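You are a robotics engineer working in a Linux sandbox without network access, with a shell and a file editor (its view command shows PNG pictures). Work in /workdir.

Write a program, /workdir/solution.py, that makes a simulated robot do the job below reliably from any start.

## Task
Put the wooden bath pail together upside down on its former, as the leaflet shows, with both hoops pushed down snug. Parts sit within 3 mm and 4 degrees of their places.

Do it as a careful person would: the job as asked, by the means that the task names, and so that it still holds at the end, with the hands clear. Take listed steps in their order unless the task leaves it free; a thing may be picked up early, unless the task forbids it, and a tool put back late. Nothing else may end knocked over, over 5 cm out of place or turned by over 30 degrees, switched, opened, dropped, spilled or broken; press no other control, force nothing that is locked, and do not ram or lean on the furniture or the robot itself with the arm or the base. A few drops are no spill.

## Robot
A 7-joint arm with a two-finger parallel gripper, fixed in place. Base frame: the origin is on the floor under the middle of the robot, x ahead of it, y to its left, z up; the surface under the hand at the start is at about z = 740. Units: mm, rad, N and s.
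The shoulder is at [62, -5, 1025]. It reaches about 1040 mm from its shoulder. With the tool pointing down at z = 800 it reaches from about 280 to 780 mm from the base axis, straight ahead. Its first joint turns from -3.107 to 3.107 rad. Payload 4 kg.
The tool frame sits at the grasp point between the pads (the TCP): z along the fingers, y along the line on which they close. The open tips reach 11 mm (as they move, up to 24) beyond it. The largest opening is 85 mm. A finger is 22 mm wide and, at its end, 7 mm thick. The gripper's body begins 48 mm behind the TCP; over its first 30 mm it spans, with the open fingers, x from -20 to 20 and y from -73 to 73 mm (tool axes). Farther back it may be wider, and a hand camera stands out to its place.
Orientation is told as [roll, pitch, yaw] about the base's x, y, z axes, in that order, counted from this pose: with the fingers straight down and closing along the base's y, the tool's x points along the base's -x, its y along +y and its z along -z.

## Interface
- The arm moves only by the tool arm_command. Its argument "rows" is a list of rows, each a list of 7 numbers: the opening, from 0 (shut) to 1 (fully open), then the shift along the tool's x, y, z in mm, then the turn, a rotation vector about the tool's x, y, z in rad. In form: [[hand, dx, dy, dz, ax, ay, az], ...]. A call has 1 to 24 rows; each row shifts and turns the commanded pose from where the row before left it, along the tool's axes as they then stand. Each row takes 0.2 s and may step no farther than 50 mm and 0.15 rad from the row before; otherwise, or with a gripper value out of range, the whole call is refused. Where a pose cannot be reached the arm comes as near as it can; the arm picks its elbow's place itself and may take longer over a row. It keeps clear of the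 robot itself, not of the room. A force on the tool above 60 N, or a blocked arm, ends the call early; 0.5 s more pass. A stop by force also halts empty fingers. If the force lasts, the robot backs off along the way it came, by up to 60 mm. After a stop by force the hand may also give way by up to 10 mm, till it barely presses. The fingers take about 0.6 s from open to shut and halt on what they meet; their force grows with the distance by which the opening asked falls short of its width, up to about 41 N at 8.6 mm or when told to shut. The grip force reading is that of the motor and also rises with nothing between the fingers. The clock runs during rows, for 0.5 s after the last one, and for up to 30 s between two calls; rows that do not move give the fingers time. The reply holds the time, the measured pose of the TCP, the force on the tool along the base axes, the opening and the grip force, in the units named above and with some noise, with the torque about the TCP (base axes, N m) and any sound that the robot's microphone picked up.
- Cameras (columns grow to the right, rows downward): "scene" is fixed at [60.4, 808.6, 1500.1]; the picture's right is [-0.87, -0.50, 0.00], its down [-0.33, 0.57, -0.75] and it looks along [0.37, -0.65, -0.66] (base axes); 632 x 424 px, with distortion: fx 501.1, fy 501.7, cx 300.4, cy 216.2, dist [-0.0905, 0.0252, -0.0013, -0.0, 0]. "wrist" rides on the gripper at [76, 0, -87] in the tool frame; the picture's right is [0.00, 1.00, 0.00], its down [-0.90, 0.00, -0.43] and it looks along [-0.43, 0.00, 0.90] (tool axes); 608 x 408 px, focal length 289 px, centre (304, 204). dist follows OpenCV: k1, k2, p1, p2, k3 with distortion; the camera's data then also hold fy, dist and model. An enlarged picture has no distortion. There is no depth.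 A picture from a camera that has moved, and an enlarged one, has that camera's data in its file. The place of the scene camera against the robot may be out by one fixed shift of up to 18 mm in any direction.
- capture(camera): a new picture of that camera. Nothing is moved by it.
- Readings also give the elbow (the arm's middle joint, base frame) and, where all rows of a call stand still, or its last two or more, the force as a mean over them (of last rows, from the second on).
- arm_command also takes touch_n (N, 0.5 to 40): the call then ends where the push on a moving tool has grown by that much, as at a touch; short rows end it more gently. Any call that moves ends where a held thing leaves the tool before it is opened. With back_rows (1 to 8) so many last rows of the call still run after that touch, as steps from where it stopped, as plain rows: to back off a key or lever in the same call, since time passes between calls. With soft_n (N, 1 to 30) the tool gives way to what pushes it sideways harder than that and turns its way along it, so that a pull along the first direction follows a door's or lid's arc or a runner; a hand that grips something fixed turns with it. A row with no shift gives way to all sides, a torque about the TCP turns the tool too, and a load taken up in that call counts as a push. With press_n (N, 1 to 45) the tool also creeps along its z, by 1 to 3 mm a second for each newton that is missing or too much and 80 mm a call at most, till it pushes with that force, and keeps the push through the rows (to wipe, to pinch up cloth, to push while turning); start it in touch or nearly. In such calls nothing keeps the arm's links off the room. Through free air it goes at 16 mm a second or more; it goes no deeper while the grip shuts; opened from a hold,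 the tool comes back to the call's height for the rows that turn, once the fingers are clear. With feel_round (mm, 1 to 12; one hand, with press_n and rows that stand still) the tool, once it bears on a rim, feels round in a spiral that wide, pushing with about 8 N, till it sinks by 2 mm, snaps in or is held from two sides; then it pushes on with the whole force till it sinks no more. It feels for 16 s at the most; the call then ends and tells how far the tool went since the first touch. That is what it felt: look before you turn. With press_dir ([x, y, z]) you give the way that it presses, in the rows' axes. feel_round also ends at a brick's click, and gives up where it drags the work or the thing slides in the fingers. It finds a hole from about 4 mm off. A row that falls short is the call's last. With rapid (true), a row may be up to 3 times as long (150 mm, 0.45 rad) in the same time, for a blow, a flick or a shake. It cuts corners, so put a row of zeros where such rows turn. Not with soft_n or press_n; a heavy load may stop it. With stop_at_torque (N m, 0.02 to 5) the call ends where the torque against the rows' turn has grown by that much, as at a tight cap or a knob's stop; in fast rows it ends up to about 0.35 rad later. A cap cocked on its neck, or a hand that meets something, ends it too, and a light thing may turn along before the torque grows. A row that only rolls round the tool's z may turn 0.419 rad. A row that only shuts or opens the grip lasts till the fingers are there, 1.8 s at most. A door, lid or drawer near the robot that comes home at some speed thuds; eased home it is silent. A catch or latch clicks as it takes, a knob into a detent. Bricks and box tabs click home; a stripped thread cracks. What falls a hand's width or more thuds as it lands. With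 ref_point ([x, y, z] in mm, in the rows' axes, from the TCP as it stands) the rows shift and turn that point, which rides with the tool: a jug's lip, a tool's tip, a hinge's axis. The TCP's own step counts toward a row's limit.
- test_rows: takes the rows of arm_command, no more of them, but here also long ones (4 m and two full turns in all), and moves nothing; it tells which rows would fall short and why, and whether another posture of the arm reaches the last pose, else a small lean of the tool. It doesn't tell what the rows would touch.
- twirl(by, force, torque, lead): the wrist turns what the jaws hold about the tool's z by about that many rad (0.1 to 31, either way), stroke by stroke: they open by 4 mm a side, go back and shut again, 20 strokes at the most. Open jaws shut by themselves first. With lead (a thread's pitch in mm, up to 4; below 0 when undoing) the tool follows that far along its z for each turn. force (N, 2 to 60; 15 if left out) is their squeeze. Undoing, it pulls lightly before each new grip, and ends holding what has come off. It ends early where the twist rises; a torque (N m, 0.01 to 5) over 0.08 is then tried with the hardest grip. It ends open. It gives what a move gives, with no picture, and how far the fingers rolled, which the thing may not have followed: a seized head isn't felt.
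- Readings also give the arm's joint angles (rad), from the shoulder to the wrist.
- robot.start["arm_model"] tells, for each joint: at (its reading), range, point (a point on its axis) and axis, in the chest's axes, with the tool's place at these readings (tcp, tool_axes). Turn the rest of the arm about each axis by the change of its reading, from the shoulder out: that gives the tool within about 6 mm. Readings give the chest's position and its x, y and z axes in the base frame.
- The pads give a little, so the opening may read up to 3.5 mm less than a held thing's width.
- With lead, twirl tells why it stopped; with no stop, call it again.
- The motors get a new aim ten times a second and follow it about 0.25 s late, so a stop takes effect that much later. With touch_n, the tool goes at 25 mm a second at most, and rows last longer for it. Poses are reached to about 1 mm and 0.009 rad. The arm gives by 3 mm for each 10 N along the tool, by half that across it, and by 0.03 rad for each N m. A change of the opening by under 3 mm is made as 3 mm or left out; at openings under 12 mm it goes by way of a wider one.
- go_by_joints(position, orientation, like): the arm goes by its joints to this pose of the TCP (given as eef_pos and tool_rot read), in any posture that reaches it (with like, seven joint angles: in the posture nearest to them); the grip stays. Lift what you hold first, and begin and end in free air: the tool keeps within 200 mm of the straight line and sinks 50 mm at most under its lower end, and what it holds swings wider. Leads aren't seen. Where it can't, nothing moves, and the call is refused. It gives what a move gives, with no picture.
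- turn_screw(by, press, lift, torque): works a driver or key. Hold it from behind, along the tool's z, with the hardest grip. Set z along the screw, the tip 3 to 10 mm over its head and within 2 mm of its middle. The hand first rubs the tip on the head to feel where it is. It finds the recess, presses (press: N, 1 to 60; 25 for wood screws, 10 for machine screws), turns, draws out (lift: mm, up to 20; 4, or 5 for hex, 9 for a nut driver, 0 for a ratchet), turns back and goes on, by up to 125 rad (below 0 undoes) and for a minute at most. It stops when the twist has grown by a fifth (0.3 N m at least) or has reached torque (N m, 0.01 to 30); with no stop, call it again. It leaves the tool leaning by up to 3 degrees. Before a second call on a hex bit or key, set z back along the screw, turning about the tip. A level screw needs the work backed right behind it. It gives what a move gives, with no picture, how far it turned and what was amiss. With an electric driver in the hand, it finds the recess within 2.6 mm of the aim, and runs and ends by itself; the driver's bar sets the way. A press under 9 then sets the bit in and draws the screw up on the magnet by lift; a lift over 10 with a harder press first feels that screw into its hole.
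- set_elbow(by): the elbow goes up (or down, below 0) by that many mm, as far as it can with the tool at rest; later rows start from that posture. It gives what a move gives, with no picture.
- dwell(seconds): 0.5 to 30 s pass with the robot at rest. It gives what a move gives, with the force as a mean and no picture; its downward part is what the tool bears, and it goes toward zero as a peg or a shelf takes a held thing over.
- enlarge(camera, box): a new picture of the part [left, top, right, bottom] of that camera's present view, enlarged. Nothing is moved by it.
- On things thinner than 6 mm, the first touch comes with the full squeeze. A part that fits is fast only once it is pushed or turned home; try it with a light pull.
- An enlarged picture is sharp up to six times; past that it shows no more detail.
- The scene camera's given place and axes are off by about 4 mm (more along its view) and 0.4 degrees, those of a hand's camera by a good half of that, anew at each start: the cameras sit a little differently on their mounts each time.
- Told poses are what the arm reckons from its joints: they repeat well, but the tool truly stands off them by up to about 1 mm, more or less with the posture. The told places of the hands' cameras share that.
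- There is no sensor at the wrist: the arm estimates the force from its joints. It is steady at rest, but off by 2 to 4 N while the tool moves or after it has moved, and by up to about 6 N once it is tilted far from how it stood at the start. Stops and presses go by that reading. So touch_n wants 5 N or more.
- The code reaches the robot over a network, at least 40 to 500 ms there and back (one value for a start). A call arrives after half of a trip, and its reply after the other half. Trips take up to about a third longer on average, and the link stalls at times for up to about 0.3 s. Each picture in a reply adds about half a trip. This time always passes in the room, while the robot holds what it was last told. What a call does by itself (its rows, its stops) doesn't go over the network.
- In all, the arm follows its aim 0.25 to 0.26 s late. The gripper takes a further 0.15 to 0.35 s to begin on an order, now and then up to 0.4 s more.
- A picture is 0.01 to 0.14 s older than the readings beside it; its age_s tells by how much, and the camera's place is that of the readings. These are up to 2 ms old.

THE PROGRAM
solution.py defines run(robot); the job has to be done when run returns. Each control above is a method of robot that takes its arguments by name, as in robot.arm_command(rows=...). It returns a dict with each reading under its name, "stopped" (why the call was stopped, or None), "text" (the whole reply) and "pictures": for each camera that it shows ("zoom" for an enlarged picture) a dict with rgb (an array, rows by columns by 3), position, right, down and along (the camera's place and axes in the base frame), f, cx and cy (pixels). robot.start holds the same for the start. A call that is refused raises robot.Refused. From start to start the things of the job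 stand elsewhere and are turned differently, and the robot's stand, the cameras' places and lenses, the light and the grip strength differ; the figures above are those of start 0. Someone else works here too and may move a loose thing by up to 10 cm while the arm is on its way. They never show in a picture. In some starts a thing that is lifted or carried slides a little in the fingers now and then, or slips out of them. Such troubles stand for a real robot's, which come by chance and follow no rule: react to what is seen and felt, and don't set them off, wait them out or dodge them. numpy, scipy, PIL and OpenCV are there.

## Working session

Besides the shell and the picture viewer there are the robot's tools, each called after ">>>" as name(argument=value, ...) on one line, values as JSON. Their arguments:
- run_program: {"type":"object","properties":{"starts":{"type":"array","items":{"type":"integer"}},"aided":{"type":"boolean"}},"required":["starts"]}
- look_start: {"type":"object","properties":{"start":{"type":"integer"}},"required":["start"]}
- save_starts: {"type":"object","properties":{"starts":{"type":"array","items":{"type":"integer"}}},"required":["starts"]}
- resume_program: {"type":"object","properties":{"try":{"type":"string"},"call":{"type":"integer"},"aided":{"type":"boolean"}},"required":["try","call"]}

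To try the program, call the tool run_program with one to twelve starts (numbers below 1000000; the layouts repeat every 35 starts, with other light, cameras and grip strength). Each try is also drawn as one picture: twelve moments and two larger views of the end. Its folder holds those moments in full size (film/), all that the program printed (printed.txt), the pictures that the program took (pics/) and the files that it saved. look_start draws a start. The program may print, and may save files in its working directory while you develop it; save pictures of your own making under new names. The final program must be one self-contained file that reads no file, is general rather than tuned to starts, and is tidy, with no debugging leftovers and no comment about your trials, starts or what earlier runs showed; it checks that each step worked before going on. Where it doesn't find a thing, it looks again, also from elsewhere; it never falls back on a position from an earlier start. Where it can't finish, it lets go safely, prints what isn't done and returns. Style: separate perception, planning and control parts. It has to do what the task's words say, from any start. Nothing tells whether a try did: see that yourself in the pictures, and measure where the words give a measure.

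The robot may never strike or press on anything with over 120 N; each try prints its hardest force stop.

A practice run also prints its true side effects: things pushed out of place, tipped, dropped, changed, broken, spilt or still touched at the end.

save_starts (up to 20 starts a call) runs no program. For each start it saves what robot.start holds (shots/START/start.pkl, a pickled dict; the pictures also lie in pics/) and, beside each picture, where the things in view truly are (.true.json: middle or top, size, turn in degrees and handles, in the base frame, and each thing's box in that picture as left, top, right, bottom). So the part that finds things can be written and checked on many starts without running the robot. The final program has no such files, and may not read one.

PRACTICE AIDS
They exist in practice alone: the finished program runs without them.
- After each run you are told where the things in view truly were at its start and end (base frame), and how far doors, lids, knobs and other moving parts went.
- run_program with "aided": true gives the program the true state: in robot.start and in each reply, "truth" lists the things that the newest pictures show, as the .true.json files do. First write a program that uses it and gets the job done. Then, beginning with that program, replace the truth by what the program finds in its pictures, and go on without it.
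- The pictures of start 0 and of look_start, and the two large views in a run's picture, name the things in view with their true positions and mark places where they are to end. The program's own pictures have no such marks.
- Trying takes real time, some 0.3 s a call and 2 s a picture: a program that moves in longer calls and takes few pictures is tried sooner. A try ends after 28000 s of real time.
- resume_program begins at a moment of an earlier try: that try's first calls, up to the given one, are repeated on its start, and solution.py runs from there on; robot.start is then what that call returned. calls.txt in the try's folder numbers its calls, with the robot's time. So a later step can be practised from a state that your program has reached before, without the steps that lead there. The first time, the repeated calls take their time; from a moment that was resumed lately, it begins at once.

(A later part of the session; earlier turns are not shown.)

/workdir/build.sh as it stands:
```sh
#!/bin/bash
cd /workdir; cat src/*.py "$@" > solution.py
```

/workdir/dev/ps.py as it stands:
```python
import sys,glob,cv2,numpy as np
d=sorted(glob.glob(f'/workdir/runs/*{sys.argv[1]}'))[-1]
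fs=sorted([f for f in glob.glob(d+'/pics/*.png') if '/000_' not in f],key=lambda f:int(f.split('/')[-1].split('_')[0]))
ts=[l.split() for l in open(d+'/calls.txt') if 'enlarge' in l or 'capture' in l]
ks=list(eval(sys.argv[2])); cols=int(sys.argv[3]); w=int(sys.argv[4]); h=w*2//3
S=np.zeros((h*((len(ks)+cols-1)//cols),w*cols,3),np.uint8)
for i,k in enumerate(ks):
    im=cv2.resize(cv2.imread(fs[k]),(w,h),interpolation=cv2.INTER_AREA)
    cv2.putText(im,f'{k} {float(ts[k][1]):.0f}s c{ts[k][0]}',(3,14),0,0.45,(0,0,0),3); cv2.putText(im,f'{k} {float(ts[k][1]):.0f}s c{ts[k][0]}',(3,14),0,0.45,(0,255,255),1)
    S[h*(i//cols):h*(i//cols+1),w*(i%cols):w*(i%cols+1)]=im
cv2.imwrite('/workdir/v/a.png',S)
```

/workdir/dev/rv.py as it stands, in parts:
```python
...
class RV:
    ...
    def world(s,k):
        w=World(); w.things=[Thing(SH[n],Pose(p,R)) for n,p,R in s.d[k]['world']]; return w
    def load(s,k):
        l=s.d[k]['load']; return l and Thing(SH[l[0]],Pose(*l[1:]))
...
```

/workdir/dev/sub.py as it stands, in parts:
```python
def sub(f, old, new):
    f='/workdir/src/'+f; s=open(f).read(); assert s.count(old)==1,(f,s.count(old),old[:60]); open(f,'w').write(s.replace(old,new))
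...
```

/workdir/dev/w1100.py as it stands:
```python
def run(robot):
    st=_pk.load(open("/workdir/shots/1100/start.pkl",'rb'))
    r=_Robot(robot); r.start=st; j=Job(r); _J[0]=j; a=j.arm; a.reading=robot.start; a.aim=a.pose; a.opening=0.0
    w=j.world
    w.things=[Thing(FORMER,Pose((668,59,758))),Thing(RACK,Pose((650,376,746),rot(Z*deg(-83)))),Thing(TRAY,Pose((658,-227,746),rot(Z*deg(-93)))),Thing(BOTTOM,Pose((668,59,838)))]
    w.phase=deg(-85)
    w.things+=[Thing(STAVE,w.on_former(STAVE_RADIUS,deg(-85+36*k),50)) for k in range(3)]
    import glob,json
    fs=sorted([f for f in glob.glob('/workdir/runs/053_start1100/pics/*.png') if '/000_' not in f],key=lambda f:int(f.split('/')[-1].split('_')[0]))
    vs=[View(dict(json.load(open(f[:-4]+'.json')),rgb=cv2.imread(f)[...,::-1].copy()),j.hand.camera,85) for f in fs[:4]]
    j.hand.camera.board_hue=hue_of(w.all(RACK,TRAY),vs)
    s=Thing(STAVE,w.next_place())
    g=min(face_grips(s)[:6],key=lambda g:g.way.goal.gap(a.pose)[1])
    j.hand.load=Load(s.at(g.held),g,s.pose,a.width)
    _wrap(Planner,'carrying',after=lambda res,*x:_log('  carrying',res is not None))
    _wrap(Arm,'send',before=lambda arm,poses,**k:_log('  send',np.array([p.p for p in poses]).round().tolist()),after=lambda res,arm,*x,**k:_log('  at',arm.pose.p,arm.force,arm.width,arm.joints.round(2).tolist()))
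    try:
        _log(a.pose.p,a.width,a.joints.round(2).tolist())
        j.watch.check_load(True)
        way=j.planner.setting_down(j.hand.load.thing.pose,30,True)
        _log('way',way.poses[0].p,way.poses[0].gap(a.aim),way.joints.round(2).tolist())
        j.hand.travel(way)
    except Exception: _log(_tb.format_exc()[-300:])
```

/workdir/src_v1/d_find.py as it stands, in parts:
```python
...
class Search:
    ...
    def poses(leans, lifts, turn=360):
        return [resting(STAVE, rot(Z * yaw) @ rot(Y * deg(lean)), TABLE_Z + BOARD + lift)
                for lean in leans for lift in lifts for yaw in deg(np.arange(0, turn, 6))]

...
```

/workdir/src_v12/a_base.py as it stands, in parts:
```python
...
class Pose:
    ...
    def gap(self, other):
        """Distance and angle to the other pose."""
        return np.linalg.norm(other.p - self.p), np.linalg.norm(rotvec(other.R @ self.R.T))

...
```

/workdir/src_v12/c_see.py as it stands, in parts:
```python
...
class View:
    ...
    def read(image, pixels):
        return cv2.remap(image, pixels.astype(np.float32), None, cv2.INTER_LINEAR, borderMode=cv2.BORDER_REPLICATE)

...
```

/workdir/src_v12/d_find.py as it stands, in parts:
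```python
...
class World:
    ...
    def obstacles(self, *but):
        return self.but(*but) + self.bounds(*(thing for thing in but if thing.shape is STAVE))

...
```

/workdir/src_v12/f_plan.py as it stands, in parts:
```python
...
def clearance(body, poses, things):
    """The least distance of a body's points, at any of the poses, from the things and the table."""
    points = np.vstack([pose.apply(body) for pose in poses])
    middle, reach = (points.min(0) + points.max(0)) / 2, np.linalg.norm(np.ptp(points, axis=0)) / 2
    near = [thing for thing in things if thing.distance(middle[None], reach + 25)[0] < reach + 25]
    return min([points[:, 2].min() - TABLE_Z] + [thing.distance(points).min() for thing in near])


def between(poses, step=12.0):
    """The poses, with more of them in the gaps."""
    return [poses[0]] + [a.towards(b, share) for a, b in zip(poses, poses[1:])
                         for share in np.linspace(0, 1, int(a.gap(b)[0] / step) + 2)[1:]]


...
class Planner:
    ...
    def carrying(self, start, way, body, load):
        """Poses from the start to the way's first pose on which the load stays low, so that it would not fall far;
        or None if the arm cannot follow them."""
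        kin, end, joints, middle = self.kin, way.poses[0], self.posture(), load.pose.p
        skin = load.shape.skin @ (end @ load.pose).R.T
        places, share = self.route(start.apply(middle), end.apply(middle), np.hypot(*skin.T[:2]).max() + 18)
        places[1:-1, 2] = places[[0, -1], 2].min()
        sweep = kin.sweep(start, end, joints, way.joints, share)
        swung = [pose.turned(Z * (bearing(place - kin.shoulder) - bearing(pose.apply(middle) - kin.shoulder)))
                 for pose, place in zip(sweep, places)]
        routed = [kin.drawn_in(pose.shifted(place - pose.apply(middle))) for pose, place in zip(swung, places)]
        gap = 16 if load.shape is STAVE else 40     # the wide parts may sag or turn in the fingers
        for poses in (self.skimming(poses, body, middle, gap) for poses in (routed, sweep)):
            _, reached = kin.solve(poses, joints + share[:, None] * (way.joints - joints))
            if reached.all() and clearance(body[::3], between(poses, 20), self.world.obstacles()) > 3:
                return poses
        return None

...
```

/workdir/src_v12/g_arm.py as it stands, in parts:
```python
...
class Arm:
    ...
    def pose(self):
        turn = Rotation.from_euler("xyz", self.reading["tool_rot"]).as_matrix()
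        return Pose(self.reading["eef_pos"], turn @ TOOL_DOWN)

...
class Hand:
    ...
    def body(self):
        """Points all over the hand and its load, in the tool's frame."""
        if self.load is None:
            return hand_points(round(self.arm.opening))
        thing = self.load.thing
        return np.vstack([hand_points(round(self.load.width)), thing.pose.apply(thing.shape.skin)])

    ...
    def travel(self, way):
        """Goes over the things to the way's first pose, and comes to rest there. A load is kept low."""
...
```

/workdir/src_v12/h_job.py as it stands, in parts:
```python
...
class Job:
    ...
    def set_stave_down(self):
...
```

```bash
cd /workdir && cat dev/t18.py | head -60; sed -n '/^def between/,/^$/p;/^def clearance/,/^$/p' src/*.py; sed -n '/    def seating(/,/^$/p' src/f_plan.py
```

```text
exec(open('/workdir/dev/ds.py').read())
st=pickle.load(open('/workdir/shots/0/start.pkl','rb')); kin=Kinematics(st); q=np.array(st['joint angles'])
SH={x.name:x for x in (FORMER,RACK,TRAY,THIN_HOOP,BROAD_HOOP,BOTTOM,STAVE)}
WHY=None
_solve=kin.solve
def solve(poses,q=None,rounds=8):
    global WHY
    r=_solve(poses,q,rounds)
    if len(poses)==61:
        bad=np.flatnonzero(~r[1]); WHY=(bad[[0,-1]].tolist(),r[0][bad[len(bad)//2]].round(2).tolist()) if len(bad) else 'clear'
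    return r
kin.solve=solve
W=pickle.load(open('/workdir/dev/worlds.pkl','rb')); ims=[]
def px(p): return (int((F[1]+520-p[1])*0.6),int((F[0]+260-p[0])*0.6))
def carry(w,P,g,shape,way):
    global q
    body=np.vstack([hand_points(round(g.width)),g.held.apply(shape.skin)]); t=time.time()
    L=None if shape is BOTTOM else P.lifting(g.way.goal,g.held,body)
    start=L.poses[0] if L else g.way.goal.shifted(14*Z)
    q=kin.solve([start],[g.way.joints])[0][0]
    sw=P.carrying(start,way,body,Thing(shape,g.held)); t=time.time()-t; f=w.front()
    s=f"{'-' if not L else round(L.goal.p[2]-g.way.goal.p[2])}:"
    if not sw: q=way.joints; return s+'HIGH'+str(WHY).replace(' ','')
    c=np.array([p.apply(g.held.p) for p in sw]); low=max(p.apply(g.held.apply(shape.skin))[:,2].min() for p in sw)
    dur=0.2*sum(max(np.array(a.gap(b))/[36,0.14]) for a,b in zip(sw,sw[1:]))
    pts=[g.way.goal.apply(g.held.p),*c,*[p.apply(g.held.p) for p in way.poses]]
    cv2.polylines(ims[-1],[np.array([px(p) for p in pts])],False,(0,0,255) if low>820 else (255,0,0),1,cv2.LINE_AA)
    q=way.joints
    A=Arm.__new__(Arm); A.aim=start; A.send=lambda rows,**k:rows
    rows=[start]+A.move((CARRY,sw[0]),(CARRY,*sw[1:-1]),(CARRY,sw[-1]),(CARRY,way.poses[0]),(CARRY,way.poses[0]))
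    real=[start]
    for a,b in zip(rows,rows[1:]):
        for u in (0.25,0.5,0.75,1): real.append(real[-1].towards(a.towards(b,u),1-np.exp(-0.05/0.22)))
    ob=[x for x in w.obstacles() if x.shape is not BACKGROUND]
    cl=[clearance(body,[p],ob) for p in real[::2]]; m=int(np.argmin(cl))
    return s+f"{cl[0]:.0f}/{cl[m]:.0f}@{m*100//len(cl)}^{low-740:.0f}"
    return s+f"{c[:,0].min()-f:.0f}^{low-740:.0f},{dur:.0f}s"+(f"(cpu{t:.1f})" if t>2 else '')
for s in eval(sys.argv[1]):
    if s not in W: continue
    w=World(); w.things=[Thing(SH[n],Pose(p,R)) for n,p,R in W[s]]; P=Planner(kin,w,lambda:q); F=w.one(FORMER).pose.p
    ims.append(np.full((280,600,3),255,np.uint8))
    for th in w.things:
        for p in th.pose.apply(th.shape.edges[:,0]): cv2.circle(ims[-1],px(p),0,(150,150,150))
    q=np.array(st['joint angles']); t=time.time(); b=w.one(BOTTOM); w.put(Thing(PEDESTAL,Pose(b.pose.p)))
    g=next(P.free_grips(bottom_grips(w,b),w.obstacles(b)),None); w.forget(b); q=g.way.joints
    o=[s,f'F{F[0]:.0f}/{F[0]-w.front():.0f}','B'+carry(w,P,g,BOTTOM,P.first_free(bottom_ways(w,g.held),hand_points(22),w.obstacles(),0.3))]
    w.put(Thing(BOTTOM,w.on_former(0,0,80)))
    for k in range(24):
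        if not w.loose(): break
        r=P.next_stave()
        if not r: o.append(f'STUCK{len(w.loose())}'); break
        x,g=r
        if isinstance(g,Way): d=g.goal.p-g.poses[2].p; w.put(x.at(x.pose.shifted(d)),x); o.append(f'drag{d[:2].round()}'); continue
        q=g.way.joints; w.forget(x); way=P.setting_down(g.held,g.opening,True); y=Thing(STAVE,way.goal@g.held); a=w.radius(y)<90
        o.append(("" if a else "E")+carry(w,P,g,STAVE,way))
        y=w.put(y.at(y.pose.shifted(-Z*(w.height(y)-50 if a else 0.8))))
    for sh in HOOP_SEATS:
        h=w.one(sh); h.pose=Pose([*h.pose.p[:2],746]); g=next(P.free_grips(hoop_grips(h),w.obstacles(h))); w.forget(h); q=g.way.joints
        o.append('H'+carry(w,P,g,sh,P.first_free(hoop_ways(w,g.held),hand_points(14),w.obstacles(*w.all(STAVE)),0.3)))
    print(*o,flush=True)
def clearance(body, poses, things):
    """The least distance of a body's points, at any of the poses, from the things and the table."""
    points = np.vstack([pose.apply(body) for pose in poses])
    middle, reach = (points.min(0) + points.max(0)) / 2, np.linalg.norm(np.ptp(points, axis=0)) / 2
    near = [thing for thing in things if thing.distance(middle[None], reach + 25)[0] < reach + 25]
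    return min([points[:, 2].min() - TABLE_Z] + [thing.distance(points).min() for thing in near])

def between(poses, step=12.0):
    """The poses, with more of them in the gaps."""
    return [poses[0]] + [a.towards(b, share) for a, b in zip(poses, poses[1:])
                         for share in np.linspace(0, 1, int(a.gap(b)[0] / step) + 2)[1:]]

    def seating(self, held, opening, others):
        """The way that puts the held stave at its place, or None. After a mishap the foot is tucked in otherwise."""
        world = self.world
        tuck = (1.2, 2.4, 0)[len(self.mishaps_at(world.next_place().apply(60 * Z), 25)) % 3]
        way = seating_way(world, self.kin, held, tuck)
        seated = world.seated().values()
        strays = [thing for thing in others if thing.shape not in (FORMER, BOTTOM) and thing not in seated]
        by_edges = opening > MAX_OPENING / 2
        if by_edges or way.cost > 6 or clearance(held.apply(STAVE.skin), between(way.poses), strays) < 0:
            return None
        return self.first_free([way], hand_points(15), others, 0.5)
```

```bash
cd /workdir && python - <<'E'
exec(open('/workdir/dev/sub.py').read())
sub('src/f_plan.py','''        or None if the arm cannot follow them."""
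        kin, end, joints, middle = self.kin, way.poses[0], self.posture(), load.pose.p
''','''        or None if the arm cannot follow them. A short step is made straight."""
        kin, end, joints, middle = self.kin, way.poses[0], self.posture(), load.pose.p
        short = np.dot(start.gap(end), (1, 100)) < 60
        if short and clearance(body[::3], between([start, end], 5), self.world.obstacles()) > 2:
            return [start, end, end]
''')
E
./build.sh; timeout 550 python dev/t18.py "[15,16,19,4,11,2]"
```

```text
16 F670/196 B-:14/14@0^158 39:25/14@22^52 39:25/10@79^124 39:25/14@78^124 39:25/20@88^45 39:25/20@98^45 39:25/20@96^45 39:25/15@60^52 39:10/10@0^52 39:11/11@0^52 E14:11/11@0^52 E14:14/14@0^57 39:25/15@64^52 H25:12/12@0^163 H14:14/14@0^163
19 F670/191 B-:14/14@0^158 39:22/16@18^52 39:21/10@77^124 39:25/13@80^124 39:25/20@88^45 39:25/20@98^45 39:9/9@0^52 39:10/10@0^52 39:25/16@48^52 39:9/9@0^52 drag[  0. -90.] E39:13/13@0^57 39:25/16@60^52 H14:14/14@0^163 H14:14/14@0^163
4 F615/178 B-:14/14@0^158 39:25/20@48^46 39:25/20@98^45 39:25/19@66^45 39:25/20@98^46 39:25/20@98^45 39:25/20@96^45 39:11/11@0^52 39:25/13@68^52 39:9/9@0^52 E14:11/11@0^52 E14:9/9@0^57 39:25/16@77^52 H14:14/14@0^163 H14:14/14@0^163
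11 F626/190 B-:14/14@0^158 39:25/19@58^45 39:25/20@98^45 39:25/19@69^45 39:25/20@98^45 39:25/20@98^45 39:25/20@96^45 39:25/18@62^45 39:25/17@62^52 39:18/15@67^52 E14:14/14@0^59 39:25/15@77^52 H14:14/14@0^163 H14:14/14@0^163
2 F468/87 B-:13/13@0^158 39:22/19@57^45 39:22/20@98^45 39:25/20@98^45 39:25/20@98^45 39:25/20@98^45 39:25/16@60^52 39:25/16@54^52 39:25/15@54^52 39:25/21@98^45 E14:10/10@1^59 39:25/21@98^45 H39:25/25@0^163 H-:14/14@0^198Traceback (most recent call last):
  File "<stdin>", line 2, in <module>
  File "<string>", line 2, in sub
FileNotFoundError: [Errno 2] No such file or directory: '/workdir/src/src/f_plan.py'
```

```bash
cd /workdir && python - <<'E'
exec(open('/workdir/dev/sub.py').read())
sub('f_plan.py','''        or None if the arm cannot follow them."""
        kin, end, joints, middle = self.kin, way.poses[0], self.posture(), load.pose.p
''','''        or None if the arm cannot follow them. A short step is made straight."""
        kin, end, joints, middle = self.kin, way.poses[0], self.posture(), load.pose.p
        short = np.dot(start.gap(end), (1, 100)) < 60
        if short and clearance(body[::3], between([start, end], 5), self.world.obstacles()) > 2:
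            return [start, end, end]
''')
s=open('/workdir/dev/w1100.py').read()
s=s.replace("        j.hand.travel(way)\n","        j.hand.travel(way); j.set_stave_down()\n")
open('/workdir/dev/w1100.py','w').write(s)
E
diff -r src src_v12; grep -n -B3 -A3 "def hides" src/*.py | head -60; ./build.sh dev/trace.py dev/w1100.py
```

```text
diff -r src/f_plan.py src_v12/f_plan.py
396c396
<         or None if the arm cannot follow them. A short step is made straight."""
---
>         or None if the arm cannot follow them."""
398,400d397
<         short = np.dot(start.gap(end), (1, 100)) < 60
<         if short and clearance(body[::3], between([start, end], 5), self.world.obstacles()) > 2:
<             return [start, end, end]
src/a_base.py-244-            result[near] = np.min([solid.distance(local[near]) for solid in self.shape.solids], 0)
src/a_base.py-245-        return np.minimum(result, limit)
src/a_base.py-246-
src/a_base.py:247:    def hides(self, points, eye):
src/a_base.py-248-        starts = self.pose.local(points)
src/a_base.py-249-        ways = unit(self.pose.local(eye) - starts)
src/a_base.py-250-        return np.any([solid.crossed(starts, ways) for solid in self.shape.solids], 0)
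--
src/a_base.py-253-class Zone(Thing):
src/a_base.py-254-    """A space to keep out of; it hides nothing."""
src/a_base.py-255-
src/a_base.py:256:    def hides(self, points, eye):
src/a_base.py-257-        return np.zeros(len(points), bool)
```

>>> resume_program(try="053_start1100", call=139)

```text
start 1100: the program ran to its end; ended at 297 s after 12 calls; force stops 0; side effects: pail stave3 is still touched; picture: runs/060_start1100/film.png
truly, at the start (base frame, mm): pail former middle [668.0, 59.0, 789.0], turned -84.0 degrees; pail bottom middle [576.0, -177.0, 791.0], turned -93.0 degrees; pail stave middle [500.0, 485.0, 796.0], turned -173.0 degrees; pail stave middle [507.0, 423.0, 796.0], turned -173.0 degrees; pail stave middle [515.0, 360.0, 796.0], turned -173.0 degrees; pail stave middle [522.0, 298.0, 796.0], turned -173.0 degrees; pail stave middle [530.0, 235.0, 796.0], turned -173.0 degrees; pail stave middle [559.0, 493.0, 796.0], turned -173.0 degrees; pail stave middle [617.0, 511.0, 752.0], turned -108.0 degrees; pail stave middle [575.0, 367.0, 796.0], turned -173.0 degrees; pail stave middle [582.0, 305.0, 796.0], turned -173.0 degrees; pail stave middle [590.0, 242.0, 796.0], turned -173.0 degrees; thin copper hoop middle [726.0, 356.0, 752.0], turned 15.0 degrees; broad copper hoop middle [790.0, -311.0, 755.0], turned 83.0 degrees
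truly, at the end (base frame, mm): pail former middle [668.0, 59.0, 789.0], turned -84.0 degrees; pail bottom middle [668.0, 58.0, 843.0], turned -73.0 degrees; pail stave middle [500.0, 485.0, 796.0], turned -173.0 degrees; pail stave middle [507.0, 423.0, 796.0], turned -173.0 degrees; pail stave middle [515.0, 361.0, 796.0], turned -173.0 degrees; pail stave middle [648.0, -26.0, 1034.0], turned -13.0 degrees; pail stave middle [721.0, 0.0, 808.0], turned -48.0 degrees; pail stave middle [559.0, 493.0, 796.0], turned -173.0 degrees; pail stave middle [617.0, 511.0, 752.0], turned -108.0 degrees; pail stave middle [575.0, 367.0, 796.0], turned -173.0 degrees; pail stave middle [745.0, 42.0, 808.0], turned -12.0 degrees; pail stave middle [675.0, -20.0, 808.0], turned -85.0 degrees; thin copper hoop middle [726.0, 356.0, 752.0], turned 15.0 degrees; broad copper hoop middle [790.0, -312.0, 755.0], turned 83.0 degrees; hoop board middle [658.0, -227.0, 763.0], turned -93.0 degrees
```

```bash
cd /workdir && ./build.sh && cat $(ls -d runs/* | tail -1)/trace.txt | cut -c1-200 | head -40
```

```text
282 [765.7 101.3 896.4] 9.2 [0.18, 1.1, 0.21, 0.5, -0.21, 1.47, -1.24]
282   inhand stave[777.3  97.2 827.1] t6.6 s0.62 y23 d [ 8.2 -5.   5.3] [4.8 5.  0.2]
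282   former d[ 1.2 -1.9] s0.43
282 way [746.9  99.8 902.9] (np.float64(19.97116069722776), np.float64(0.1230101546720867)) [0.11, 1.19, 0.0, 0.28, -0.08, 1.7, -1.28]
282   carrying True
282   send [[766.0, 101.0, 896.0], [766.0, 101.0, 896.0], [747.0, 100.0, 903.0], [747.0, 100.0, 903.0], [747.0, 100.0, 903.0], [747.0, 100.0, 903.0]]
285   at [746.9 100.  902.8] [-0.4  0.1 -1.2] 9.2 [0.13, 1.18, 0.18, 0.3, -0.25, 1.7, -1.25]
285 == set_stave_down call 3 pic 2 cpu1
285   carrying True
285   send [[747.0, 100.0, 903.0], [747.0, 100.0, 903.0], [747.0, 100.0, 903.0], [747.0, 100.0, 903.0], [747.0, 100.0, 903.0], [747.0, 100.0, 903.0]]
287   at [746.9 100.  902.9] [-0.4  0.1 -1.4] 9.2 [0.13, 1.18, 0.18, 0.3, -0.25, 1.7, -1.25]
287   inhand stave[750.5  99.4 832.5] t0.6 s0.51 r91.8 y23 d [0.1 0.1 0.1] [-0.1 -0.   0.1]
287   former d[ 0.7 -1.3] s0.29
287   carrying True
287   send [[737.0, 99.0, 933.0], [727.0, 98.0, 964.0], [717.0, 97.0, 995.0], [717.0, 97.0, 995.0], [722.0, 67.0, 995.0], [708.0, 41.0, 995.0], [692.0, 16.0, 995.0], [675.0, -9.0, 995.0], [674.0, -10.
292   at [ 673.3  -10.5 1065.9] [-1.8  0.8 -2. ] 8.8 [-0.0, 0.84, 0.22, 0.52, -0.25, 1.82, -1.42]
292   carrying True
292   send [[673.0, -11.0, 1066.0], [673.0, -11.0, 1066.0], [666.0, -10.0, 1066.0], [658.0, -9.0, 1065.0], [650.0, -8.0, 1065.0], [650.0, -8.0, 1065.0], [650.0, -8.0, 1065.0], [650.0, -8.0, 1065.0]]
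294   at [ 649.4   -7.9 1065.7] [-1.9 -1.5 -2.2] 8.8 [0.05, 0.7, 0.28, 0.79, -0.27, 1.66, -1.71]
294   carrying True
294   send [[650.0, -8.0, 1066.0], [650.0, -8.0, 1066.0], [647.0, -17.0, 1086.0], [645.0, -26.0, 1107.0], [645.0, -26.0, 1107.0], [645.0, -26.0, 1107.0], [645.0, -26.0, 1107.0]]
297   at [ 645.4  -25.5 1106.6] [-2.1 -1.  -1.8] 8.8 [-0.0, 0.72, 0.28, 0.63, -0.28, 1.81, -1.71]
297   SETBACK the former has been moved with staves on it
297 ck_load
    self.check_former([view])
    ~~~~~~~~~~~~~~~~~^^^^^^^^
  File "solution.py", line 2423, in g
    r=f(*a,**k)
  File "solution.py", line 2006, in check_former
    raise Setback("the former has been moved with staves on it")
<run_path>.Setback: the former has been moved with staves on it
```

```bash
cd /workdir && cp -r src src_v13 && tail -n 112 runs/053_start1098/calls.txt | awk '{printf "%s%s ", int($2), ($4=="arm_command"?"":substr($4,1,1)"#"$1)}'; python dev/ps.py 053_start1098 "range(-36,-8)" 7 220
```

```text
772 773 774 776 780 781 783 784 786 791 792 794 795 797 802 802e#427 807 808 808e#430 813 813e#432 816s#433 819 819e#435 823 823e#437 826 826e#439 830 830e#441 832 834 835 837 841 841e#447 844 844e#449 847 848c#451 851 851e#453 857 857e#455 861 861e#457 866 866e#459 869s#460 871 872e#462 876 876e#464 879 879e#466 883 883e#468 886 886e#470 890 890e#472 894 894c#474 901 901e#476 904 904e#478 909 910e#480 914 914e#482 915 918 919 921 926 926c#488 926e#489 928 929 931 933 934 938 938e#496 944 945 945e#499 949 950e#501 955 956 957 958 960 963 965 966 967 969 973 975 976 977 978 981 981e#518 986 987e#520 991 992e#522 994 
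```

View /workdir/v/a.png

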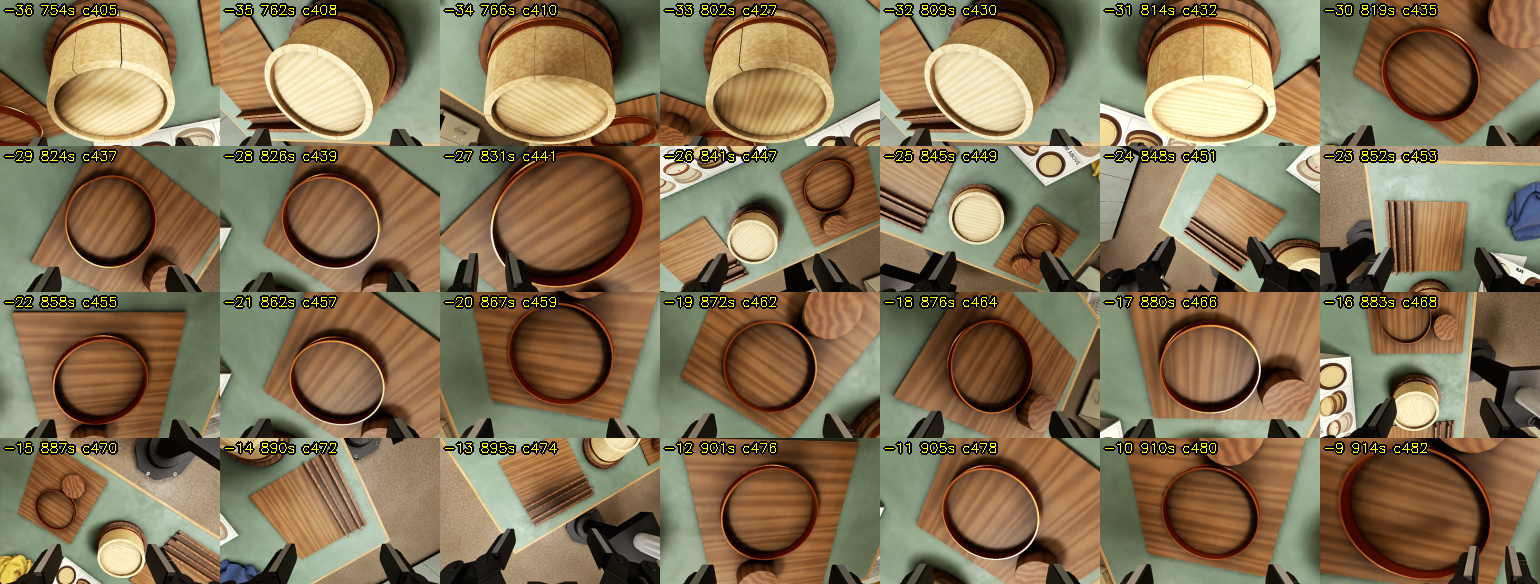

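```bash
cd /workdir && ./build.sh && awk 'length>120' solution.py; grep -c "trace\|pickle" solution.py; tail -n 4 solution.py
```

```text
0


def run(robot):
    Job(robot).run()
```

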